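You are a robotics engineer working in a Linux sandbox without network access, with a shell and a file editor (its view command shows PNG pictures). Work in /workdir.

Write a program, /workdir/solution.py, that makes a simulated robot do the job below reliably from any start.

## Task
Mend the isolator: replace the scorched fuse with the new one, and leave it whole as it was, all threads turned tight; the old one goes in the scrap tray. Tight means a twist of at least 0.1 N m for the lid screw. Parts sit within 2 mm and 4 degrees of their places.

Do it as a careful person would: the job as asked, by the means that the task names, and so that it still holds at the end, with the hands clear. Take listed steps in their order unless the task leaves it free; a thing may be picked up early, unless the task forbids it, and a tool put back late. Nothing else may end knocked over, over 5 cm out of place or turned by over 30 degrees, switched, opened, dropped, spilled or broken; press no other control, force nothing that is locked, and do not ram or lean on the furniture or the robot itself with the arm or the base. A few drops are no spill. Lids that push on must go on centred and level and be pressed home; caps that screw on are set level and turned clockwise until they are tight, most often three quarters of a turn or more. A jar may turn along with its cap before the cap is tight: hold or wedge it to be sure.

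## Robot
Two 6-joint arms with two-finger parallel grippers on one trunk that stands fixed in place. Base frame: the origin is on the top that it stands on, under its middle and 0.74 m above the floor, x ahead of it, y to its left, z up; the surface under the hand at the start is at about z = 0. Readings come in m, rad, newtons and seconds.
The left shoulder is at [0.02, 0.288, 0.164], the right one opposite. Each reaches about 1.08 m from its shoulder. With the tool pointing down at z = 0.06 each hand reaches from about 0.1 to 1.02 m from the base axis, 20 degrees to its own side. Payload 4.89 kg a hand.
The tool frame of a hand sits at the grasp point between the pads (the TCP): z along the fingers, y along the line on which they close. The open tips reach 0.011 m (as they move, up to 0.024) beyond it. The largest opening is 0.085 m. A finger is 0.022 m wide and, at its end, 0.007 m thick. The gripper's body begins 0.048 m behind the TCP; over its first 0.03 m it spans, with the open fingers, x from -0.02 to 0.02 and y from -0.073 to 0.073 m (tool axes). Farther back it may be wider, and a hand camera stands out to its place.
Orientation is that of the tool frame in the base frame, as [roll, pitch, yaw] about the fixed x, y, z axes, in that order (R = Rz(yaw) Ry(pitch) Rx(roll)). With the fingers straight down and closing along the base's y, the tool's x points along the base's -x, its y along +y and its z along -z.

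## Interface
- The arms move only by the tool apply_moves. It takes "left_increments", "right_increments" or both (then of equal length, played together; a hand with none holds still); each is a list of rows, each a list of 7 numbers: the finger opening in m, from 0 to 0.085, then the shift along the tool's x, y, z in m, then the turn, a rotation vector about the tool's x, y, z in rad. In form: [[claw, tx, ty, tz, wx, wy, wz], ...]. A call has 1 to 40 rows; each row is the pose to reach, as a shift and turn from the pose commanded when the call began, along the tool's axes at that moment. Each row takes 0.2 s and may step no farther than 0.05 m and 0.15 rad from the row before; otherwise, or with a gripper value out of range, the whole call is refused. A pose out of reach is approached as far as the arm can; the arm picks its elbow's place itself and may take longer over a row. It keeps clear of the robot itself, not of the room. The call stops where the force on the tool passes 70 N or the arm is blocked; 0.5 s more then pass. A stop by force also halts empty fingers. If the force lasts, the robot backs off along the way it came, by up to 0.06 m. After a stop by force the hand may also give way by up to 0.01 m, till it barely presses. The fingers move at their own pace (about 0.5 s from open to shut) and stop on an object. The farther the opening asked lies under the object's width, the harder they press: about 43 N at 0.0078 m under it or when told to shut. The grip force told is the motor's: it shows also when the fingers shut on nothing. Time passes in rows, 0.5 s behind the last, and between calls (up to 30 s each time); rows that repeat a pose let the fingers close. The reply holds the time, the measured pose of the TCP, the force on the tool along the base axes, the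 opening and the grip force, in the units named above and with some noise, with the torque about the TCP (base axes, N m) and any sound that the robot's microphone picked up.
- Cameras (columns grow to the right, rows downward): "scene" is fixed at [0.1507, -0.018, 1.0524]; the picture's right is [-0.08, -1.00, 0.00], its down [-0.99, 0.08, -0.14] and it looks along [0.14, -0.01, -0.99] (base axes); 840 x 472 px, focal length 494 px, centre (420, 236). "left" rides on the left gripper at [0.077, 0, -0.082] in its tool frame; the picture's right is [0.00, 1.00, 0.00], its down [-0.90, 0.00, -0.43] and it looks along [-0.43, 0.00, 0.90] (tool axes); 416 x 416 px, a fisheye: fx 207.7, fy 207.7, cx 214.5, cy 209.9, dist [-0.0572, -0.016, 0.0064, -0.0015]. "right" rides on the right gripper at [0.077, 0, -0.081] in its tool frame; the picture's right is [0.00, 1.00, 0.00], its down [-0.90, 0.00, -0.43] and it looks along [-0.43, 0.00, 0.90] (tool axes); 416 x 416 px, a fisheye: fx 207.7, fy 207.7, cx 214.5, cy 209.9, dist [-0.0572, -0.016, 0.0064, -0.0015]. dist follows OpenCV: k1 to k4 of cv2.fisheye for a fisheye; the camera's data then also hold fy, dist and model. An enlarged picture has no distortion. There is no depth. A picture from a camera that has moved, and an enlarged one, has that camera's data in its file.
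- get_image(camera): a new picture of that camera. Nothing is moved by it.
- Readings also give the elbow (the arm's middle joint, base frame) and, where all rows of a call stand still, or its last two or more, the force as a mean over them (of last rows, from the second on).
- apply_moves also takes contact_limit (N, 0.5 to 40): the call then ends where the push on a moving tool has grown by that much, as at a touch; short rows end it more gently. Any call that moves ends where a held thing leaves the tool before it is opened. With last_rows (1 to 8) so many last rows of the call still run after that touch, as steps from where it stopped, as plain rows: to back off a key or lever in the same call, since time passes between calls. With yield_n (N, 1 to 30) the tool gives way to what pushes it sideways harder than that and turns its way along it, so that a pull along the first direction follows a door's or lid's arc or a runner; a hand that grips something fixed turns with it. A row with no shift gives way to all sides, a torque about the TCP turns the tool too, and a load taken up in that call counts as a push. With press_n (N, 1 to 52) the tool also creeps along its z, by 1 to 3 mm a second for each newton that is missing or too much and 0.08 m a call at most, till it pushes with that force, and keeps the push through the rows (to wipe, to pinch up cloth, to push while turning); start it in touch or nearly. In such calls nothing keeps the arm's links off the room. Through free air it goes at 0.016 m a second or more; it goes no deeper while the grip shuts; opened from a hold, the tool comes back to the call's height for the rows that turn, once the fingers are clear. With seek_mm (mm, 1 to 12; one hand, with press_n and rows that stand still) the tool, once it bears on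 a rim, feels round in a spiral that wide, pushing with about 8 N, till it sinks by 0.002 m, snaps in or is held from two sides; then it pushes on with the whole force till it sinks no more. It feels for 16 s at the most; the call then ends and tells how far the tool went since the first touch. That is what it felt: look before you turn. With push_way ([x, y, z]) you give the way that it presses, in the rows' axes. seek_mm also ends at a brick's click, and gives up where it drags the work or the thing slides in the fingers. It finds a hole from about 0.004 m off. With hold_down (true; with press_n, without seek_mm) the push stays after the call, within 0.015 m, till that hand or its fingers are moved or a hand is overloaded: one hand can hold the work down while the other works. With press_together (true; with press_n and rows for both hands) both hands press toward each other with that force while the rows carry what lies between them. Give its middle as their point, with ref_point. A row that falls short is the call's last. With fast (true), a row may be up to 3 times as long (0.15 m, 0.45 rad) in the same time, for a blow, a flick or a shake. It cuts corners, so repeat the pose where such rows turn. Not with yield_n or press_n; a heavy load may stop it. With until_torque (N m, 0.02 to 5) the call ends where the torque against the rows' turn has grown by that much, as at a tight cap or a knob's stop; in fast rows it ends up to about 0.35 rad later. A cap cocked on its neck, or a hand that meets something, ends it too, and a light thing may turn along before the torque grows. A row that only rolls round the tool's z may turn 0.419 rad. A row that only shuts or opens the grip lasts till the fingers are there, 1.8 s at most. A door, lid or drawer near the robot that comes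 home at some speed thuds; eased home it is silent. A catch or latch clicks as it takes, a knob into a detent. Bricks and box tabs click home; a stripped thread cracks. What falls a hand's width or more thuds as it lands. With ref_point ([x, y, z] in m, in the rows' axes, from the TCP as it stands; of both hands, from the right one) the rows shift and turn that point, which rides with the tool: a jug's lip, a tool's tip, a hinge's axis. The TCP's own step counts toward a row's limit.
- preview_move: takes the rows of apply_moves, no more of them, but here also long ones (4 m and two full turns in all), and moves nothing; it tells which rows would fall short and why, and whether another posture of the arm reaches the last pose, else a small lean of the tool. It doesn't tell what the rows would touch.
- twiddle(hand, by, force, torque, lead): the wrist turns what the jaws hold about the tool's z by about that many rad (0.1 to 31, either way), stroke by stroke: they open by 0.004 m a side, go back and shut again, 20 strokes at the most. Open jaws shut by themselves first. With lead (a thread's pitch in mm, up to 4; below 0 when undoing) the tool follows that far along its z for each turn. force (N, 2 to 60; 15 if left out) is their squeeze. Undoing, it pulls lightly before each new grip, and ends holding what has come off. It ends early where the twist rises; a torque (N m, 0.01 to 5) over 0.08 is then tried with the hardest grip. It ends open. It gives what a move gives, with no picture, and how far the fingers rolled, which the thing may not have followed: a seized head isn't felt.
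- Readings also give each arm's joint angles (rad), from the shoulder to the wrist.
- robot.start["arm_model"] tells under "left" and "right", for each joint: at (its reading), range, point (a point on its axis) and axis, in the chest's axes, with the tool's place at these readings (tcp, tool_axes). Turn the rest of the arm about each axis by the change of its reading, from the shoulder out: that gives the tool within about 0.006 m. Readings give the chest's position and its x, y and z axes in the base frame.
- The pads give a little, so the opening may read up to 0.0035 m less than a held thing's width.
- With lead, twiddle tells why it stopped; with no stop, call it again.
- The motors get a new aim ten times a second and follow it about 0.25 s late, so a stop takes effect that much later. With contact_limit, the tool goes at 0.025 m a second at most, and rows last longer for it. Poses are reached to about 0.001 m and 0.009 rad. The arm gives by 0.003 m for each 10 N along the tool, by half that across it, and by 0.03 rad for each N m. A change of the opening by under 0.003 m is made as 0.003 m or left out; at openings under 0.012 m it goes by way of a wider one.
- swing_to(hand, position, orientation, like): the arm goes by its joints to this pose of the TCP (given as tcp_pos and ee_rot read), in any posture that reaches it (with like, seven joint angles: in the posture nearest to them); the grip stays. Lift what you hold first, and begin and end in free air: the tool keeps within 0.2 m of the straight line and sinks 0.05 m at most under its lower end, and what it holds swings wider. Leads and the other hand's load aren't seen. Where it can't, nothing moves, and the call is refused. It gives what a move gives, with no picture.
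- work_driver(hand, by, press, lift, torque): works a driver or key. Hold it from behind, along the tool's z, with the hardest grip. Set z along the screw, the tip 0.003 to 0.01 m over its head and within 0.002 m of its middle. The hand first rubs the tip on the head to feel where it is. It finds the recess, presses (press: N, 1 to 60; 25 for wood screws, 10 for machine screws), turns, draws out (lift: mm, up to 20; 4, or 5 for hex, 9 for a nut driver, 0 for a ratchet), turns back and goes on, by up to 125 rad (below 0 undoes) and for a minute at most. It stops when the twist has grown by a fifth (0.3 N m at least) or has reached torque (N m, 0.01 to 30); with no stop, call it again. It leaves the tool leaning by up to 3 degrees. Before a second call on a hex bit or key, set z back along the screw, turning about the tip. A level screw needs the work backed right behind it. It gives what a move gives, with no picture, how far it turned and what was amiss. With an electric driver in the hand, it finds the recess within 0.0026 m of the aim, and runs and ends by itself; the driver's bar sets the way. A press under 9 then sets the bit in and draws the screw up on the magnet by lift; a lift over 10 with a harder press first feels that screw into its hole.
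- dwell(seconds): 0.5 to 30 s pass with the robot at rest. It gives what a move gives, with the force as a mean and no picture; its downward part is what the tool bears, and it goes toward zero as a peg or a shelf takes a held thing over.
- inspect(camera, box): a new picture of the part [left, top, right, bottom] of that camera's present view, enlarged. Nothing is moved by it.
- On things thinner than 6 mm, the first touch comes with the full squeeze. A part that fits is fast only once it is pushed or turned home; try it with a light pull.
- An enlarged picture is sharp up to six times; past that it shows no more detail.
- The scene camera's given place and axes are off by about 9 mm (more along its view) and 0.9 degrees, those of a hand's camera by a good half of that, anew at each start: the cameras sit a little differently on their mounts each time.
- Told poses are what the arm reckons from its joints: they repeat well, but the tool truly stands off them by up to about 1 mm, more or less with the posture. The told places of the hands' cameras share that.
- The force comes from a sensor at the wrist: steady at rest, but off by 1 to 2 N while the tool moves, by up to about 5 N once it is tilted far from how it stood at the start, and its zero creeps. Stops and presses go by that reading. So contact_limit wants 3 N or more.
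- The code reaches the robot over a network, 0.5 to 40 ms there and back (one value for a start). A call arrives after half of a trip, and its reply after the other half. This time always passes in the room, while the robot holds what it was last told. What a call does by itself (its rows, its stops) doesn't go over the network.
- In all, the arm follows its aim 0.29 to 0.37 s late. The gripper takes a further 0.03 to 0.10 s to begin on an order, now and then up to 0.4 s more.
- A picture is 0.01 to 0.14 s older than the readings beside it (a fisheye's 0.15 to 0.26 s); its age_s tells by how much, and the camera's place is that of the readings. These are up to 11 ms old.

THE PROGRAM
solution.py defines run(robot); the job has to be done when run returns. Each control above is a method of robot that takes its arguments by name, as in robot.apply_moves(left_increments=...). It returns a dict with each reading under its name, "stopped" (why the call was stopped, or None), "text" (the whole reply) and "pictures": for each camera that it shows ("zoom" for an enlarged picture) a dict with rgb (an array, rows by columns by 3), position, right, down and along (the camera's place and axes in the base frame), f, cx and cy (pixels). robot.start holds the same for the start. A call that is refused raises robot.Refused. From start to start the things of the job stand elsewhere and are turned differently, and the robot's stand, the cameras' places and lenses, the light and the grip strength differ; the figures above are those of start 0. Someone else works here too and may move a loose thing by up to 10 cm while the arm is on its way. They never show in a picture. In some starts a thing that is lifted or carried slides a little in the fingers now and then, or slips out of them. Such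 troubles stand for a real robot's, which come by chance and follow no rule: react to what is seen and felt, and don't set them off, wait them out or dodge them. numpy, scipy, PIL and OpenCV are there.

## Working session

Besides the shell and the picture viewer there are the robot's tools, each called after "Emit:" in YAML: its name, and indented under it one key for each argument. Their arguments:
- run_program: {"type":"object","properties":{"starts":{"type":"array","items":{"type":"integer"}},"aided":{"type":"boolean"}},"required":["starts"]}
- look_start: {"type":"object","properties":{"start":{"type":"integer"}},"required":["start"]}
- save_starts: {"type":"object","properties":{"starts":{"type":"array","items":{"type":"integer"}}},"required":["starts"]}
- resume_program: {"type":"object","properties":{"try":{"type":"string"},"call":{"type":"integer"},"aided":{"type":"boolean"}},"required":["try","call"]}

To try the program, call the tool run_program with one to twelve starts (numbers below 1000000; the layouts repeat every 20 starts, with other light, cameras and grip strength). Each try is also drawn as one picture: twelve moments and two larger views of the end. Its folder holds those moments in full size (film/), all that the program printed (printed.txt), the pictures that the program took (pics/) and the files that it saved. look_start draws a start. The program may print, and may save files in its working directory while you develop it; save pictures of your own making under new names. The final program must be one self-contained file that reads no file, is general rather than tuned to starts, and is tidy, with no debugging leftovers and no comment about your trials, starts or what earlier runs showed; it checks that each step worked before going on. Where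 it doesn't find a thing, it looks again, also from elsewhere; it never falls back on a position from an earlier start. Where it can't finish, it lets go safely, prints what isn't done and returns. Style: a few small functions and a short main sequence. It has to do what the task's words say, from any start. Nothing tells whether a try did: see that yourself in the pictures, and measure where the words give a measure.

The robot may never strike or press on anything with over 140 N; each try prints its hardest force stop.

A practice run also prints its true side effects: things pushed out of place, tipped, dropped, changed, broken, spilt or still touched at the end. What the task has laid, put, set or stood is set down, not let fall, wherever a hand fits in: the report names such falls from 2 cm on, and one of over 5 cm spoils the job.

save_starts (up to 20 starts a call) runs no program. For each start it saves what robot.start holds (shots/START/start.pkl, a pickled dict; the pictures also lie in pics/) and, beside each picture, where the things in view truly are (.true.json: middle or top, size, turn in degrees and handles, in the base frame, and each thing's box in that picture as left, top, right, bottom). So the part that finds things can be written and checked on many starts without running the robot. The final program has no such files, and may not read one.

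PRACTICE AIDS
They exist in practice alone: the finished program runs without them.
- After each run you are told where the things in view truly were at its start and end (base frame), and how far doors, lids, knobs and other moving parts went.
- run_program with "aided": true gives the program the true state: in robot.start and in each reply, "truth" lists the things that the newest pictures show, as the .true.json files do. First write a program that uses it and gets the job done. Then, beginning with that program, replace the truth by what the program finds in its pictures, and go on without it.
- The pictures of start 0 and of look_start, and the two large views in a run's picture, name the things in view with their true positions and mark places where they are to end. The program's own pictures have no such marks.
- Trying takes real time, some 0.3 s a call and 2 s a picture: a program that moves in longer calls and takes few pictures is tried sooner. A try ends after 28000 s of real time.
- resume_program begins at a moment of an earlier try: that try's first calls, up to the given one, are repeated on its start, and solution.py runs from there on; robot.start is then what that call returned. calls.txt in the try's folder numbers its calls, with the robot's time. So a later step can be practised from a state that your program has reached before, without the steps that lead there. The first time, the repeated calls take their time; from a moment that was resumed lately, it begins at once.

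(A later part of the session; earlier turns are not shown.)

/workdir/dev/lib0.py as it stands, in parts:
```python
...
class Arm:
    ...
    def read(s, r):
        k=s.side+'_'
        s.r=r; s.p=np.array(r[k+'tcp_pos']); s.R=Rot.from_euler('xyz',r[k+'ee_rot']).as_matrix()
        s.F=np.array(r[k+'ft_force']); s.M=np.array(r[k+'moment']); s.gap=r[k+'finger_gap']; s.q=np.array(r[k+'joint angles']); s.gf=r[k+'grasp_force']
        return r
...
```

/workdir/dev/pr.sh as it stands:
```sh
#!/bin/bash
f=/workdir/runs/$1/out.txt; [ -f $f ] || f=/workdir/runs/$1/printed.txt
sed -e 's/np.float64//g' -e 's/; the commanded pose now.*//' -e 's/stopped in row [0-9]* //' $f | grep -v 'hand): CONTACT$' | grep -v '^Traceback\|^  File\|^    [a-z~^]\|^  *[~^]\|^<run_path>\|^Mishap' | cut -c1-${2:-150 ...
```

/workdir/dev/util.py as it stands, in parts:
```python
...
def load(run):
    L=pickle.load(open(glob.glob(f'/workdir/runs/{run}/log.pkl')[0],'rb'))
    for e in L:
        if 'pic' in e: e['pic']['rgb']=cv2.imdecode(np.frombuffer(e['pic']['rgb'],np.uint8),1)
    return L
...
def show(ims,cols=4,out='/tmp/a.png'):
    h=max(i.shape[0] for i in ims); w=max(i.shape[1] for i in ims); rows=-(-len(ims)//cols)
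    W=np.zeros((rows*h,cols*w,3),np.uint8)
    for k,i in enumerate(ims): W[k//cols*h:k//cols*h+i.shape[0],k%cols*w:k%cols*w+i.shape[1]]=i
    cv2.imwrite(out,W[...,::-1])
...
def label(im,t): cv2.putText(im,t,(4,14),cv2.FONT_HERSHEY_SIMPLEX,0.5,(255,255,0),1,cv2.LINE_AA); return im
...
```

```bash
cd /workdir/dev; cat t8.py t_drop.py t_res.py util.py v2.py st.py
```

```text
KEYS={0: (0.5444, 0.1347), 1: (0.6394, 0.104), 2: (0.4746, -0.0019), 3: (0.5963, 0.2045), 4: (0.5532, -0.0941), 5: (0.5753, 0.1888), 6: (0.384, -0.0595), 7: (0.5547, 0.0843), 8: (0.3886, -0.0029), 9: (0.5505, 0.1091), 10: (0.6389, 0.1019), 11: (0.5482, 0.1179), 12: (0.5304, 0.1819), 13: (0.6141, 0.0709), 14: (0.5487, 0.1123), 15: (0.5446, 0.1341), 16: (0.5538, 0.0878), 17: (0.5475, 0.1221), 18: (0.5904, 0.1902), 19: (0.559, 0.0469)}
def which(robot): return min(KEYS,key=lambda s:norm(np.array(KEYS[s])-robot.start['left_tcp_pos'][:2]))
def callers():
    f=sys._getframe(1); out=[]
    while f: out.append(f.f_code.co_name); f=f.f_back
    return out
DROPS=[]; RNG=np.random.default_rng()
_play=Hand.play
def _dplay(s,poses,**o):
    """DROPS: (step, part name, window, height of the foot at which it is let go)"""
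    if s.load and DROPS and DROPS[0][0] in TAG[0] and DROPS[0][1]==s.load.name:
        _,_,win,h=DROPS[0]; names=callers(); zs=[(p@s.hold)[2,3] for p in [s.pose]+poses]
        k=None
        if win=='lift' and 'lift' in names and zs[-1]>h>zs[0]-0.02 and zs[-1]>zs[0]: k=raised(s.pose,h-zs[0])
        if win=='lower' and ('lower' in names or 'find_tip' in names) and 'travel' not in names and zs[-1]<h: k=raised(s.pose,h-zs[0])
        if win=='carry' and 'travel' in names: k=poses[min(h,len(poses)-1)]; _play(s,poses[:h])
        if k is not None:
            DROPS.pop(0); _play(s,[k,k]); part=s.load; s.load=None; s.claw=min(0.085,s.gap+0.012); d=RNG.choice([-1,1])*RNG.uniform(0.004,0.012); w=RNG.uniform(-0.06,0.06)
            _play(s,[k@spin(0,w*j,0,(d*j,0,0)) for j in (1,2)]+[k@spin(0,w*2,0,(d*2,0,-0.015))]); s.load=part; s.claw=0
            print('!! DROP',part.name,win,h,round(d,4)); _play(s,[s.pose]*3)
    return _play(s,poses,**o)
Hand.play=_dplay
def flip_guard(bench,done=[]):
    if done: return
    done.append(1); hand=bench.right; part=GUARD
    place=visit(bench,part,lambda pl:pl@best_grip(bench,part,pl)@at(z=-0.11))
    gs=[at(yaw=e)@down(0.02,0,0.0125,0,1.0)@at(z=-0.024) for e in(0,np.pi)]
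    g=bench.choose(hand,[(strain(place@g),[place@g,place@g@at(z=-.11)],g) for g in gs],[part])
    bench.travel(hand,place@g@at(z=-.11)); assert pinch(bench,part,g); lift(bench)
    keep=part.attitudes; part.attitudes=[part.resting(spin(0,1.95,0))]; pl=globals()['plain']; globals()['plain']=lambda *a:True
    try: park(bench)
    finally: part.attitudes=keep; globals()['plain']=pl
    bench.fallen=part; print('!! FLIPPED'); raise Failed('flipped')
def with_flip():
    global STEPS
    STEPS=STEPS[:4]+(('flip',flip_guard),)+STEPS[4:]

PLAN={2:[('pull','plug','carry',3)],3:[('plug home','plug','carry',4)],10:[('lid back','lid','carry',4)],11:[('undo','lid','carry',6)],13:[('scrap','scorched fuse','lower',0.06)],6:[('undo','screwdriver','carry',6)]}
def main(robot):
    s=which(robot)
    if s in (0,18,9): with_flip()
    DROPS.extend(PLAN.get(s,[])); _run(robot); print("== end",SPY.n,round(SPY.t))

KEYS={0: (0.5444, 0.1347), 1: (0.6394, 0.104), 2: (0.4746, -0.0019), 3: (0.5963, 0.2045), 4: (0.5532, -0.0941), 5: (0.5753, 0.1888), 6: (0.384, -0.0595), 7: (0.5547, 0.0843), 8: (0.3886, -0.0029), 9: (0.5505, 0.1091), 10: (0.6389, 0.1019), 11: (0.5482, 0.1179), 12: (0.5304, 0.1819), 13: (0.6141, 0.0709), 14: (0.5487, 0.1123), 15: (0.5446, 0.1341), 16: (0.5538, 0.0878), 17: (0.5475, 0.1221), 18: (0.5904, 0.1902), 19: (0.559, 0.0469)}
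def which(robot): return min(KEYS,key=lambda s:norm(np.array(KEYS[s])-robot.start['left_tcp_pos'][:2]))
def callers():
    f=sys._getframe(1); out=[]
    while f: out.append(f.f_code.co_name); f=f.f_back
    return out
DROPS=[]; RNG=np.random.default_rng()
_play=Hand.play
def _dplay(s,poses,**o):
    """DROPS: (step, part name, window, height of the foot at which it is let go)"""
    if s.load and DROPS and DROPS[0][0] in TAG[0] and DROPS[0][1]==s.load.name:
        _,_,win,h=DROPS[0]; names=callers(); zs=[(p@s.hold)[2,3] for p in [s.pose]+poses]
        k=None
        if win=='lift' and 'lift' in names and zs[-1]>h>zs[0]-0.02 and zs[-1]>zs[0]: k=raised(s.pose,h-zs[0])
        if win=='lower' and ('lower' in names or 'find_tip' in names) and 'travel' not in names and zs[-1]<h: k=raised(s.pose,h-zs[0])
        if win=='carry' and 'travel' in names: k=poses[min(h,len(poses)-1)]; _play(s,poses[:h])
        if k is not None:
            DROPS.pop(0); _play(s,[k,k]); part=s.load; s.load=None; s.claw=min(0.085,s.gap+0.012); d=RNG.choice([-1,1])*RNG.uniform(0.004,0.012); w=RNG.uniform(-0.06,0.06)
            _play(s,[k@spin(0,w*j,0,(d*j,0,0)) for j in (1,2)]+[k@spin(0,w*2,0,(d*2,0,-0.015))]); s.load=part; s.claw=0
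            print('!! DROP',part.name,win,h,round(d,4)); _play(s,[s.pose]*3)
    return _play(s,poses,**o)
Hand.play=_dplay
def flip_guard(bench,done=[]):
    if done: return
    done.append(1); hand=bench.right; part=GUARD
    place=visit(bench,part,lambda pl:pl@best_grip(bench,part,pl)@at(z=-0.11))
    gs=[at(yaw=e)@down(0.02,0,0.0125,0,1.0)@at(z=-0.024) for e in(0,np.pi)]
    g=bench.choose(hand,[(strain(place@g),[place@g,place@g@at(z=-.11)],g) for g in gs],[part])
    bench.travel(hand,place@g@at(z=-.11)); assert pinch(bench,part,g); lift(bench)
    keep=part.attitudes; part.attitudes=[part.resting(spin(0,1.95,0))]; pl=globals()['plain']; globals()['plain']=lambda *a:True
    try: park(bench)
    finally: part.attitudes=keep; globals()['plain']=pl
    bench.fallen=part; print('!! FLIPPED'); raise Failed('flipped')
def with_flip():
    global STEPS
    STEPS=STEPS[:4]+(('flip',flip_guard),)+STEPS[4:]
def resumed(robot,claw=0.):
    robot.start=dict(robot.start); robot.start['pictures']={n:robot.get_image(camera=n)['pictures'][n] for n in('left','right')}
    b=Bench(robot); b.right.claw=claw; return b
def ortho_(m): 
    m=np.array(m,float); m[:3,:3]=Rotation.from_matrix(m[:3,:3]).as_matrix(); return m
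import glob,pickle,sys
src=''.join(open(f).read() for f in sorted(glob.glob('/workdir/dev/src/*.py')))
src='\n'.join(l for l in src.split('\n') if '#DEV' not in l)
exec(compile(src,'core','exec'))
PARTS={p.name:p for p in list(globals().values()) if isinstance(p,Part)}
np.set_printoptions(precision=4, suppress=True, linewidth=200)
def load(run):
    L=pickle.load(open(glob.glob(f'/workdir/runs/{run}/log.pkl')[0],'rb'))
    for e in L:
        if 'pic' in e: e['pic']['rgb']=cv2.imdecode(np.frombuffer(e['pic']['rgb'],np.uint8),1)
    return L
def truths(L):
    T={}
    for e in L:
        for t in e.get('truth') or []: T[t['name']]=t
    return T
def tpose(t,z=0): return at(*t['centre'][:2],z,np.radians(t['yaw']))
def ortho(pic,pose,z,hx,hy,res=0.00025,grid=0.01):
    xs,ys=np.arange(-hx,hx,res),np.arange(hy,-hy,-res); X,Y=np.meshgrid(xs,ys)
    u=pic.project(carry(pose,np.dstack([X,Y,np.full_like(X,z)]))).astype(np.float32)
    im=cv2.remap(pic.data['rgb'],u,None,cv2.INTER_LINEAR)
    if grid:
        for g in np.arange(-0.3,0.3,grid):
            c=(255,0,255) if abs(g/0.05-round(g/0.05))<1e-3 else (0,255,255)
            for h in np.arange(-0.3,0.3,grid):
                cv2.circle(im,(int(round((g+hx)/res)),int(round((hy-h)/res))),2 if abs(h)<1e-6 else 1,c,-1)
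    return im
def show(ims,cols=4,out='/tmp/a.png'):
    h=max(i.shape[0] for i in ims); w=max(i.shape[1] for i in ims); rows=-(-len(ims)//cols)
    W=np.zeros((rows*h,cols*w,3),np.uint8)
    for k,i in enumerate(ims): W[k//cols*h:k//cols*h+i.shape[0],k%cols*w:k%cols*w+i.shape[1]]=i
    cv2.imwrite(out,W[...,::-1])
def PIC(e,mount=np.eye(4)): return Picture(e['pic'],e['pose'],e['gap'],mount)
def draw(pic,patches,pose,k=2,reach=2.5):
    im=cv2.resize(pic.data['rgb'],None,fx=k,fy=k,interpolation=cv2.INTER_CUBIC)
    m=cv2.resize(pic.clear,None,fx=k,fy=k)<0.5; im[m]=im[m]*0.7+np.array([0,0,70])
    if pose is None: return im
    rim,n,g=edges(pic,patches,pose,reach)
    if not len(rim): return im
    err=misfit(pic,pose,rim,n,g); tol=max(1.2,0.0006*pic.pixels_per_metre(pose[:3,3]))
    for u,e in zip(pic.project(carry(pose,rim)),err):
        cv2.circle(im,tuple(int(round(((v+.5)*k-.5)*8)) for v in u),10,(0,255,0) if abs(e)<tol else (255,0,255),-1,cv2.LINE_AA,3)
    return im
def label(im,t): cv2.putText(im,t,(4,14),cv2.FONT_HERSHEY_SIMPLEX,0.5,(255,255,0),1,cv2.LINE_AA); return im
def wire(p,patches,pose,size=500):
    im=cv2.resize(p.data['rgb'],(size,size),interpolation=cv2.INTER_CUBIC); k=size/p.rgb.shape[0]
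    for c,pts in patches:
        h=cv2.convexHull((((p.project(carry(pose,pts))+.5)*k-.5)*8).astype(np.int32)); cv2.polylines(im,[h],True,(255,0,255),1,cv2.LINE_AA,3)
    return im
def dimfit(make,n0,views,steps,rounds=((8,3),(5,3),(3,3),(2.5,3))):
    """make(n)->patches; views: list of (pic, n->pose). Gauss-Newton on support distances."""
    n=np.array(n0,float); steps=np.array(steps,float)
    for reach,its in rounds:
        M=[]
        for p,pl in views:
            pa=make(n); ms=[]
            hull=[p.project(carry(pl(n),q)) for _,q in pa]
            rim,nr,g=edges(p,pa,pl(n),reach); ok=np.isfinite(g); rim,nr,g=rim[ok],nr[ok],g[ok]
            u=p.project(carry(pl(n),rim)); d=np.array([np.abs((h@nr.T).max(0)-(u*nr).sum(1))+ 99*np.array([abs(cv2.pointPolygonTest(cv2.convexHull(h.astype(np.float32)),(float(a),float(b)),True))>1.5 for a,b in u]) for h in hull])
            idx=d.argmin(0); M.append((u,nr,g,idx))
        def sd(h,u):
            H=cv2.convexHull(h.astype(np.float32))[:,0].astype(float); e=np.roll(H,-1,0)-H; N=e[:,::-1]*[1,-1]/(norm(e,axis=1,keepdims=True)+1e-9)
            return ((u[:,None]-H)*N).sum(-1).max(1)
        def err(v):
            out=[]; pa=make(v)
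            for (p,pl),(u,nr,g,idx) in zip(views,M):
                e=u+nr*(g-(u*nr).sum(1))[:,None]; r=np.zeros(len(u))
                for k,(_,q) in enumerate(pa):
                    if (idx==k).any(): r[idx==k]=sd(p.project(carry(pl(v),q)),e[idx==k])
                out.append(r/(1+(r/(reach/3))**2)**.5)
            return np.r_[np.concatenate(out),(v-n0)/steps*0.1]
        for _ in range(its):
            e0=err(n); J=np.array([(err(n+np.eye(len(n))[i]*steps[i]*0.2)-err(n-np.eye(len(n))[i]*steps[i]*0.2))/0.4 for i in range(len(n))]).T
            n=n-steps*np.linalg.lstsq(J,e0,rcond=None)[0]
    print('median',np.median(np.abs(err(n))),len(e0)); return n
exec(open('util.py').read())
import sys
L=load(sys.argv[1]); last={}
for i,e in enumerate(L):
    for t in e.get('truth') or []:
        if any(k in t['name'] for k in ('screw ','bar','shaft','lid screw')) and 'stand' not in t['name']: continue
        c=np.r_[t['centre'],t.get('yaw',0)/2000] if 'centre' in t else None
        if c is None: continue
        if t['name'] in last and np.abs(c-last[t['name']]).max()>0.0025 and (len(sys.argv)<3 or any(k in t['name'] for k in sys.argv[2].split(','))): print(i,e['tag'][:20],'|',t['name'],last[t['name']][:3],'->',c[:3],t.get('yaw'),t.get('tilt'),'hand',e['pose'][:3,3])
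        last[t['name']]=c
import glob,re,sys
for step in sys.argv[2:]:
  print('##',step)
  for f in sorted(glob.glob(f'/workdir/runs/{sys.argv[1]}/out.txt')):
    t=open(f).read(); m=re.search(r'== '+step+r'.*?(?=\n== )',t,re.S)
    if not m: continue
    out=[]
    for l in m.group(0).split('\n'):
        k=l.split()[0] if l.split() else ''
        if k in('settled','touched','pressed','pushed'):
            v=[float(x) for x in re.findall(r'-?\d+\.\d*',l)]
            out.append(k[:2]+' '+' '.join(f'{x:.1f}' for x in v[:(2 if k=='settled' else 6 if k=='touched' else 3)]))
        if 'mishap' in l: out.append('MISHAP')
    print(f.split('/')[3].replace('start',''),' | '.join(out[-4:] if 'MISHAP' not in out else out[-6:]))
```

```bash
cd /workdir/dev; ./pr.sh 041_start0 170 | awk '/== put the scorched/{exit} 1' | head -150; python3 v2.py 041_start0 | head -50
```

```text
== find the things 0 0
   spot lid (array([ 0.2223, -0.0621,  0.046 ]), (-84.50000000000001)) 0.7728857265133822
   spot screwdriver in its block (array([ 0.433, -0.401,  0.   ]), (107.0)) 0.9545873300287379
   cal [-0.0272 -0.002  -0.2877] [-3.3561  1.0495 -0.3022] 0.1843653790736255
   spot screwdriver in its block (array([ 0.435, -0.405,  0.   ]), (107.0)) 0.9465184364627607
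   spot scrap tray (array([0.365, 0.179, 0.   ]), (91.49999999999999)) 0.9604845643043518
   spot new fuse (array([ 0.4592, -0.1524,  0.    ]), (99.49999999999999)) 0.915105555640659
== pull the plug 24 46
   sight lid [0.0763 0.5265] [0.   0.7  0.78]
grasp        [32 t61] r p[ 0.2313 -0.1127  0.0882] F[-1.   1.7  0.7] M[ 0.07 -0.12  0.01] gap 0.016
   bias plug [-0.0008  0.1144  0.65  ] 0.6
hold touch   [38 t73] l p[ 0.2218 -0.0243  0.0979] F[0.9 0.5 0.6] M[-0.08  0.07 -0.07] gap 0.0
    [ 0.5757 -0.4333  3.0919]
   [40 t78] heard: pop
   gauge plug [0.95 0.85 0.8  0.78 0.77 0.54] [-0. -0.  0.]
   settled [ 0.5741 -0.1453 13.4006]
   touched [-0.2196 -0.2031 -0.3996] [-1.4 -0.2  0.7]
== undo the screws and take the lid off 54 104
   sight screwdriver [-0.7977 -0.258 ] [1.02 0.74 0.97]
grasp        [63 t121] r p[ 0.4336 -0.4043  0.1999] F[-0.8  0.4  0.3] M[-0.03 -0.21  0.01] gap 0.042
   bias screwdriver [0.2555 0.1815 1.1377] 0.94
   gauge screwdriver [0.48 0.84 0.82 0.82 0.07 0.59] [0.6 0.9 0. ]
   [75 t148] heard: click
bar          [75 t148] l p[ 0.2777 -0.096   0.234 ] F[ 0.9  0.5 -1.7] M[-0.23  0.03 -0.12] gap 0.0848
   sight lid [ 0.0259 -0.4963] [-0.03  0.62  0.71]
   gauge screwdriver [ 0.89  0.81  0.42 -0.11 -0.1   0.38] [-0. -0. -0.]
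   tip touch [ 0.1846  0.6015 -0.6889]
   tip [0.6695 0.8436 0.0035] 0.72
   sight lid [-0.222  -0.0696] [-0.01  0.58  0.74]
   touch [0.1918 0.5982 1.9879]
   run [0.803  0.9051 1.1872] [-0.8  0.9  7.3] [-0.21 -0.02 -0.1 ]
   run [0.903  0.9051 3.0872] [-1.2  0.6 10.7] [-0.25  0.06 -0.09]
   run [0.8391 0.7982 5.0912] [-1.4  0.1 10.6] [-0.09 -0.09 -0.1 ]
   run [0.603  0.6051 5.0872] [-1.1 -0.1  7.4] [-0.08 -0.09 -0.09]
   run [0.603  0.6051 5.0872] [-1.3  0.2  5.3] [-0.13 -0.08 -0.08]
   sight lid [0.7077 0.0457] [-0.02  0.72  0.75]
   gauge screwdriver [0.37 0.84 0.82 0.82 0.01 0.59] [ 2.3 -0.4  0.7]
   tip touch [-0.8756 -0.4942 -0.1962]
   tip [0.5672 1.0615 0.0008] 0.79
   sight lid [0.0318 0.3977] [0.06 0.75 0.76]
   touch [-0.3657  0.15    1.0931]
   run [-0.2621  0.0482  1.5931] [-0.7 -0.8  8.4] [-0.29  0.04 -0.09]
   run [-0.6173  0.2534  3.3938] [-1.1 -1.  10.1] [-0.37  0.07 -0.08]
   run [-0.1233  0.6889  4.8983] [-1.  -0.6  8. ] [-0.12 -0.02 -0.08]
   run [-0.1233  0.8889  4.8983] [-1.2 -0.6  8.8] [-0.32  0.04 -0.08]
   run [-0.2233  0.8889  4.8983] [-1.  -1.4  7.3] [-0.33  0.05 -0.06]
   sight tool block [-0.2388 -2.1365] [1.14 0.68 0.96]
   gauge screwdriver [0.94 0.84 0.82 0.15 0.19 0.58] [0. 0. 0.]
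   tip touch [-0.4008  0.4093  0.0894]
   tip [ 0.2085 -0.5608  0.0002] 0.79
   sight tool block [-0.2964  0.4643] [-0.05  0.66  0.96]
   stow [ 0.1627 -1.1884  7.0051] [-0.2  1.1 -3. ]
   sight lid [-0.589   0.0802] [-0.07  0.82  0.92]
grasp        [136 t235] r p[ 0.2248 -0.0555  0.0815] F[-1.2  0.9  2. ] M[-0.3  -0.08 -0.02] gap 0.012
   bias lid [0.022  0.2997 0.0756] 0.94
   gauge lid [0.98 0.88 0.86 0.86 0.83 0.63] [0. 0. 0.]
   settled [-0.1772 -0.2278 13.9694]
   touched [-0.1161  0.9248  0.2712] [-1.1 -0.5  0.2]
== take the guard off 146 254
   sight isolator [ 0.3925 -0.7297] [0.02 0.93 0.9 ]
grasp        [151 t264] r p[ 0.2226 -0.0358  0.0559] F[-0.7 -0.4 -0.5] M[ 0.02 -0.09 -0.01] gap 0.044
   bias guard [-0.6329  0.3273  0.9488] 0.88
   gauge guard [ 0.87  0.77  0.75  0.75 -0.15  0.51] [-0.  0.  0.]
   settled [-0.1819 -0.0374 13.803 ]
   touched [-0.3988  0.0158  0.4003] [-0.7  0.   0.6]
== flip 161 281
   sight guard [-0.3544  0.4391] [0.06 0.76 0.97]
!! choose -0.027 [0.2141 0.1105 0.0255]
!! mishap 163 283 there is no room for the arm
12 pull the plug | orange service plug [ 0.231 -0.113  0.057] -> [ 0.37  -0.07   0.087] -84.0 0 hand [ 0.3703 -0.0701  0.1181]
13 undo the screws and  | orange service plug [ 0.37  -0.07   0.087] -> [ 0.369 -0.07   0.027] -84.0 0 hand [ 0.427  -0.3751  0.3067]
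15 undo the screws and  | electric cross screwdriver [ 0.434 -0.406  0.159] -> [ 0.299 -0.1    0.288] 90.0 0 hand [ 0.2996 -0.1023  0.3288]
16 undo the screws and  | electric cross screwdriver [ 0.299 -0.1    0.288] -> [ 0.235 -0.14   0.239] 30.0 1 hand [ 0.2337 -0.1411  0.2799]
18 undo the screws and  | electric cross screwdriver [ 0.235 -0.14   0.239] -> [ 0.234 -0.14   0.215] 30.0 0 hand [ 0.2323 -0.141   0.256 ]
20 undo the screws and  | electric cross screwdriver [ 0.234 -0.14   0.215] -> [0.217 0.009 0.239] 60.0 0 hand [0.216  0.0073 0.2796]
22 undo the screws and  | electric cross screwdriver [0.217 0.009 0.239] -> [0.218 0.009 0.215] 60.0 0 hand [0.2171 0.0072 0.2562]
24 undo the screws and  | electric cross screwdriver [0.218 0.009 0.215] -> [ 0.429 -0.386  0.253] -73.0 0 hand [ 0.4284 -0.3845  0.2939]
26 undo the screws and  | electric cross screwdriver [ 0.429 -0.386  0.253] -> [ 0.428 -0.388  0.229] -72.0 0 hand [ 0.4275 -0.3866  0.2702]
28 undo the screws and  | electric cross screwdriver [ 0.428 -0.388  0.229] -> [ 0.436 -0.403  0.159] -71.0 2 hand [ 0.2248 -0.0557  0.1916]
30 undo the screws and  | isolator lid [ 0.226 -0.065  0.059] -> [0.53  0.21  0.073] -84.0 0 hand [0.5293 0.2197 0.0952]
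31 take the guard off | isolator lid [0.53  0.21  0.073] -> [0.529 0.211 0.013] -84.0 0 hand [ 0.2232 -0.0354  0.1665]
33 take the guard off | yellow fuse guard [ 0.222 -0.035  0.037] -> [0.211 0.151 0.066] -84.0 0 hand [0.2115 0.1507 0.0853]
34 flip | yellow fuse guard [0.211 0.151 0.066] -> [0.209 0.151 0.007] -84.0 0 hand [0.2098 0.1498 0.1357]
37 put the scorched fus | scorched fuse [ 0.222 -0.035  0.028] -> [0.365 0.181 0.145] -89.0 0 hand [0.3657 0.1794 0.1595]
38 put the scorched fus | scorched fuse [0.365 0.181 0.145] -> [0.37  0.185 0.075] -88.0 0 hand [0.3702 0.1841 0.0898]
42 press the new fuse i | new fuse [ 0.459 -0.15   0.011] -> [ 0.222 -0.035  0.09 ] -84.0 0 hand [ 0.2218 -0.0352  0.1057]
43 put the guard back | new fuse [ 0.222 -0.035  0.09 ] -> [ 0.222 -0.035  0.027] -84.0 0 hand [ 0.2248 -0.056   0.175 ]
46 put the guard back | yellow fuse guard [0.209 0.151 0.007] -> [ 0.222 -0.035  0.099] -84.0 0 hand [ 0.2219 -0.0362  0.1174]
47 put the lid back | yellow fuse guard [ 0.222 -0.035  0.099] -> [ 0.223 -0.035  0.037] -84.0 0 hand [ 0.2247 -0.0561  0.1745]
47 put the lid back | scorched fuse [0.37  0.185 0.075] -> [0.37  0.186 0.015] -88.0 0 hand [ 0.2247 -0.0561  0.1745]
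50 put the lid back | isolator lid [0.529 0.211 0.013] -> [ 0.225 -0.066  0.122] -84.0 0 hand [ 0.2242 -0.056   0.1446]
51 tighten the lid scre | isolator lid [ 0.225 -0.066  0.122] -> [ 0.225 -0.066  0.059] -84.0 0 hand [ 0.4248 -0.378   0.3054]
53 tighten the lid scre | electric cross screwdriver [ 0.436 -0.403  0.159] -> [ 0.3   -0.1    0.288] 90.0 0 hand [ 0.3001 -0.1025  0.3294]
54 tighten the lid scre | electric cross screwdriver [ 0.3   -0.1    0.288] -> [ 0.234 -0.14   0.238] 31.0 0 hand [ 0.2325 -0.1416  0.2797]
56 tighten the lid scre | electric cross screwdriver [ 0.234 -0.14   0.238] -> [ 0.234 -0.14   0.215] 30.0 0 hand [ 0.2326 -0.1416  0.2569]
58 tighten the lid scre | electric cross screwdriver [ 0.234 -0.14   0.215] -> [ 0.233 -0.141  0.239] 30.0 1 hand [ 0.2322 -0.1425  0.2807]
60 tighten the lid scre | electric cross screwdriver [ 0.233 -0.141  0.239] -> [ 0.234 -0.141  0.215] 30.0 0 hand [ 0.2322 -0.1421  0.2567]
62 tighten the lid scre | electric cross screwdriver [ 0.234 -0.141  0.215] -> [ 0.3   -0.1    0.287] 90.0 1 hand [ 0.3002 -0.1018  0.3284]
63 tighten the lid scre | electric cross screwdriver [ 0.3   -0.1    0.287] -> [ 0.234 -0.141  0.239] 30.0 1 hand [ 0.2324 -0.1418  0.2808]
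65 tighten the lid scre | electric cross screwdriver [ 0.234 -0.141  0.239] -> [ 0.233 -0.141  0.215] 30.0 1 hand [ 0.2314 -0.1423  0.2563]
67 tighten the lid scre | electric cross screwdriver [ 0.233 -0.141  0.215] -> [ 0.234 -0.141  0.239] 30.0 0 hand [ 0.2323 -0.1421  0.2804]
69 tighten the lid scre | electric cross screwdriver [ 0.234 -0.141  0.239] -> [ 0.234 -0.141  0.215] 30.0 0 hand [ 0.2324 -0.142   0.2562]
71 tighten the lid scre | isolator [ 0.219 -0.066  0.026] -> [ 0.432 -0.33   0.072] -95.0 14 hand [ 0.4264 -0.3857  0.295 ]
71 tighten the lid scre | isolator lid [ 0.225 -0.066  0.059] -> [ 0.437 -0.323  0.105] -95.0 14 hand [ 0.4264 -0.3857  0.295 ]
71 tighten the lid scre | new fuse [ 0.222 -0.035  0.027] -> [ 0.441 -0.302  0.066] -95.0 14 hand [ 0.4264 -0.3857  0.295 ]
71 tighten the lid scre | orange service plug [ 0.369 -0.07   0.027] -> [ 0.377 -0.082  0.027] -138.0 0 hand [ 0.4264 -0.3857  0.295 ]
71 tighten the lid scre | electric cross screwdriver [ 0.234 -0.141  0.215] -> [ 0.428 -0.391  0.252] -71.0 8 hand [ 0.4264 -0.3857  0.295 ]
71 tighten the lid scre | tool block [ 0.434 -0.406  0.035] -> [ 0.452 -0.603  0.035] -81.0 0 hand [ 0.4264 -0.3857  0.295 ]
72 tighten the lid scre | isolator [ 0.432 -0.33   0.072] -> [ 0.471 -0.346  0.074] -122.0 15 hand [ 0.4264 -0.3857  0.295 ]
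72 tighten the lid scre | isolator lid [ 0.437 -0.323  0.105] -> [ 0.477 -0.341  0.107] -122.0 15 hand [ 0.4264 -0.3857  0.295 ]
72 tighten the lid scre | new fuse [ 0.441 -0.302  0.066] -> [ 0.492 -0.325  0.069] -122.0 15 hand [ 0.4264 -0.3857  0.295 ]
72 tighten the lid scre | electric cross screwdriver [ 0.428 -0.391  0.252] -> [ 0.429 -0.394  0.252] -72.0 10 hand [ 0.4264 -0.3857  0.295 ]
73 tighten the lid scre | isolator [ 0.471 -0.346  0.074] -> [ 0.391 -0.42   0.026] -81.0 0 hand [ 0.3702 -0.4502  0.3699]
73 tighten the lid scre | yellow fuse guard [ 0.223 -0.035  0.037] -> [ 0.393 -0.39   0.037] -81.0 0 hand [ 0.3702 -0.4502  0.3699]
73 tighten the lid scre | isolator lid [ 0.477 -0.341  0.107] -> [ 0.388 -0.374  0.065] -74.0 0 hand [ 0.3702 -0.4502  0.3699]
73 tighten the lid scre | new fuse [ 0.492 -0.325  0.069] -> [ 0.393 -0.39   0.027] -81.0 0 hand [ 0.3702 -0.4502  0.3699]
73 tighten the lid scre | electric cross screwdriver [ 0.429 -0.394  0.252] -> [ 0.37  -0.45   0.322] 1.0 9 hand [ 0.3702 -0.4502  0.3699]
73 tighten the lid scre | tool block [ 0.452 -0.603  0.035] -> [ 0.379 -0.637  0.035] -26.0 0 hand [ 0.3702 -0.4502  0.3699]
73 tighten the lid scre | fuse rest [ 0.4   -0.255  0.009] -> [ 0.446 -0.238  0.009] -58.0 0 hand [ 0.3702 -0.4502  0.3699]
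```

View /workdir/runs/041_start0/film.png

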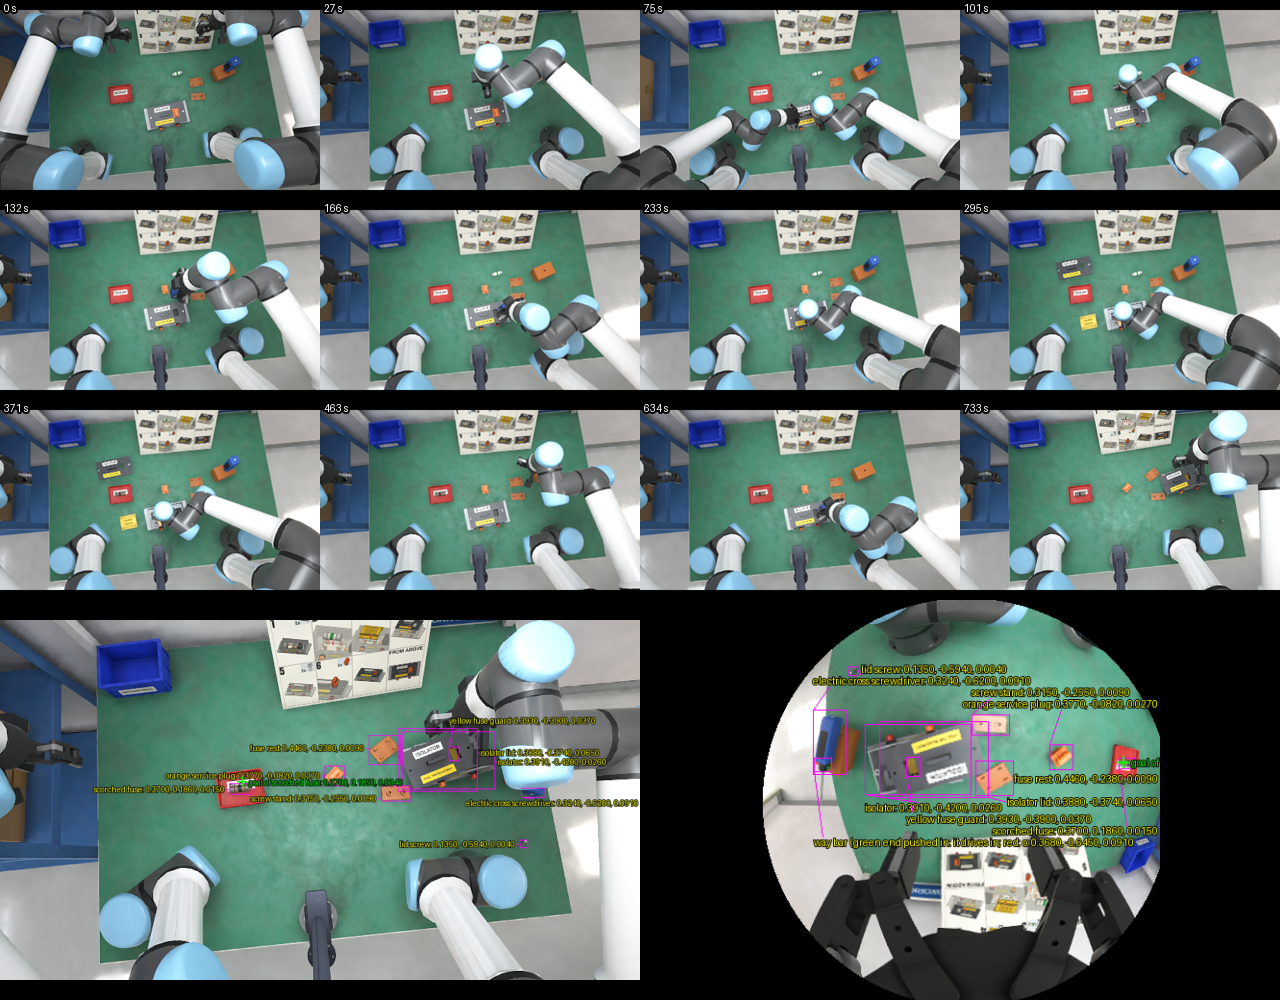

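```bash
cd /workdir/dev; cat > v6.py <<'E'
exec(open('util.py').read())
for run in sys.argv[1:]:
    L=load(run); last=None; print('##',run)
    for i,e in enumerate(L):
        s=[(t['centre'],t.get('tilt')) for t in e.get('truth') or [] if t['name']=='lid screw']
        lid=[(t['centre'],t.get('tilt')) for t in e.get('truth') or [] if t['name']=='isolator lid']
        if s!=last: print(i,e['tag'][:14],e.get('kind'),e.get('part'),s,'lid',lid)
        last=s
E
python3 v6.py 041_start0 | cut -c1-200; sed -n 130,146p ../runs/041_start0/calls.txt;  sed -n 250,268p ../runs/041_start0/calls.txt
```

```text
## 041_start0
0 find the thing None None [([0.216, 0.023, 0.049], 0), ([0.235, -0.152, 0.049], 0)] lid [([0.225, -0.065, 0.059], 0)]
20 undo the screw sight lid [([0.216, 0.023, 0.049], 0), ([0.235, -0.153, 0.053], 0)] lid [([0.225, -0.065, 0.059], 0)]
24 undo the screw sight tool block [([0.216, 0.023, 0.053], 0), ([0.235, -0.153, 0.053], 0)] lid [([0.225, -0.065, 0.059], 0)]
30 undo the screw gauge lid [([0.52, 0.298, 0.063], 0), ([0.539, 0.123, 0.062], 0)] lid [([0.53, 0.21, 0.073], 0)]
31 take the guard sight isolator [([0.52, 0.298, 0.011], 0), ([0.539, 0.122, 0.011], 0)] lid [([0.529, 0.211, 0.013], 0)]
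50 put the lid ba gauge lid [([0.216, 0.021, 0.112], 0), ([0.235, -0.154, 0.113], 0)] lid [([0.225, -0.066, 0.122], 0)]
51 tighten the li sight screwdriver [([0.211, 0.025, 0.06], 48), ([0.238, -0.15, 0.06], 32)] lid [([0.225, -0.066, 0.059], 0)]
58 tighten the li sight lid [([0.211, 0.025, 0.06], 48), ([0.24, -0.151, 0.061], 45)] lid [([0.225, -0.065, 0.059], 0)]
62 tighten the li gauge screwdriver [([0.211, 0.025, 0.06], 49), ([0.246, -0.148, 0.06], 80)] lid [([0.225, -0.066, 0.059], 0)]
65 tighten the li tip None [([0.211, 0.025, 0.06], 48), ([0.246, -0.148, 0.06], 80)] lid [([0.225, -0.066, 0.059], 0)]
67 tighten the li sight lid [([0.212, 0.025, 0.06], 49), ([0.247, -0.145, 0.06], 81)] lid [([0.225, -0.066, 0.059], 0)]
71 tighten the li sight tool block [([0.138, -0.591, 0.004], 80), ([0.424, -0.365, 0.097], 135)] lid [([0.437, -0.323, 0.105], 14)]
72 tighten the li None None [([0.136, -0.593, 0.004], 80), ([0.447, -0.374, 0.098], 135)] lid [([0.477, -0.341, 0.107], 15)]
73 tighten the li None None [([0.135, -0.594, 0.004], 81), ([0.406, -0.466, 0.034], 81)] lid [([0.388, -0.374, 0.065], 0)]
130 224.9 s apply_moves
131 227.4 s apply_moves
132 227.4 s inspect
133 228.8 s apply_moves
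134 229.9 s apply_moves
135 233.3 s apply_moves
136 234.8 s apply_moves
137 234.8 s inspect
138 237.7 s apply_moves
139 238.8 s apply_moves
140 242.9 s apply_moves
141 243.0 s inspect
142 246.9 s apply_moves
143 248.0 s apply_moves
144 250.6 s apply_moves
145 252.1 s apply_moves
146 253.6 s apply_moves
250 427.7 s inspect
251 429.1 s apply_moves
252 432.4 s apply_moves
253 433.9 s apply_moves
254 433.9 s inspect
255 436.9 s apply_moves
256 438.0 s apply_moves
257 441.7 s apply_moves
258 441.8 s inspect
259 445.6 s apply_moves
260 446.8 s apply_moves
261 447.9 s apply_moves
262 449.0 s apply_moves
263 451.9 s apply_moves
264 453.8 s apply_moves
265 456.1 s apply_moves
266 457.6 s apply_moves
267 462.8 s apply_moves
268 465.3 s apply_moves
```

```bash
cd /workdir/dev; cat > /tmp/q.py <<'E'
exec(open('util.py').read())
L=load('041_start0')
ims=[]
for i in (47,50,54,56,65,69):
    e=L[i]; im=e['pic']['rgb']; print(i,im.shape,e.get('kind'),e.get('part'))
    ims.append(label(cv2.resize(im,(520,520),interpolation=cv2.INTER_CUBIC),str(i)))
show(ims,3)
E
python3 /tmp/q.py; python3 v6.py 041_start10 041_start11 041_start4 040_start5| cut -c1-200
```

```text
47 (416, 416, 3) sight isolator
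50 (416, 416, 3) gauge lid
54 (416, 416, 3) sight lid
56 (416, 416, 3) tip None
65 (416, 416, 3) tip None
69 (416, 416, 3) tip None
## 041_start10
0 find the thing None None [([0.208, -0.007, 0.049], 0), ([0.266, -0.173, 0.049], 0)] lid [([0.237, -0.09, 0.059], 0)]
20 undo the screw sight lid [([0.208, -0.007, 0.049], 0), ([0.266, -0.173, 0.053], 0)] lid [([0.237, -0.09, 0.059], 0)]
24 undo the screw sight tool block [([0.208, -0.007, 0.053], 0), ([0.266, -0.173, 0.053], 0)] lid [([0.237, -0.09, 0.059], 0)]
30 undo the screw gauge lid [([0.482, -0.345, 0.063], 0), ([0.541, -0.511, 0.063], 0)] lid [([0.512, -0.428, 0.073], 0)]
31 take the guard sight isolator [([0.481, -0.347, 0.011], 0), ([0.537, -0.514, 0.011], 0)] lid [([0.51, -0.43, 0.013], 0)]
52 put the lid ba fallen lid [([0.404, -0.242, 0.011], 10), ([0.5, -0.459, 0.004], 81)] lid [([0.43, -0.326, 0.021], 10)]
55 put the lid ba gauge lid [([0.504, -0.326, 0.061], 1), ([0.5, -0.459, 0.004], 81)] lid [([0.53, -0.41, 0.073], 1)]
56 put the lid ba sight isolator [([0.503, -0.326, 0.011], 0), ([0.501, -0.458, 0.005], 87)] lid [([0.53, -0.41, 0.016], 3)]
75 put the lid ba gauge lid [([0.501, -0.326, 0.011], 0), ([0.501, -0.459, 0.005], 90)] lid [([0.53, -0.411, 0.016], 2)]
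76 put the lid ba gauge lid [([0.208, -0.007, 0.114], 2), ([0.501, -0.458, 0.004], 81)] lid [([0.237, -0.09, 0.125], 2)]
77 tighten the li sight screwdriver [([0.208, -0.007, 0.053], 0), ([0.501, -0.458, 0.004], 81)] lid [([0.237, -0.09, 0.059], 0)]
97 tighten the li sight tool block [([0.256, -0.579, 0.068], 19), ([0.501, -0.458, 0.004], 81)] lid [([0.257, -0.497, 0.103], 19)]Traceback (most recent call last):
  File "/workdir/dev/v6.py", line 3, in <module>
    L=load(run); last=None; print('##',run)
  File "<string>", line 8, in load
IndexError: list index out of range
```

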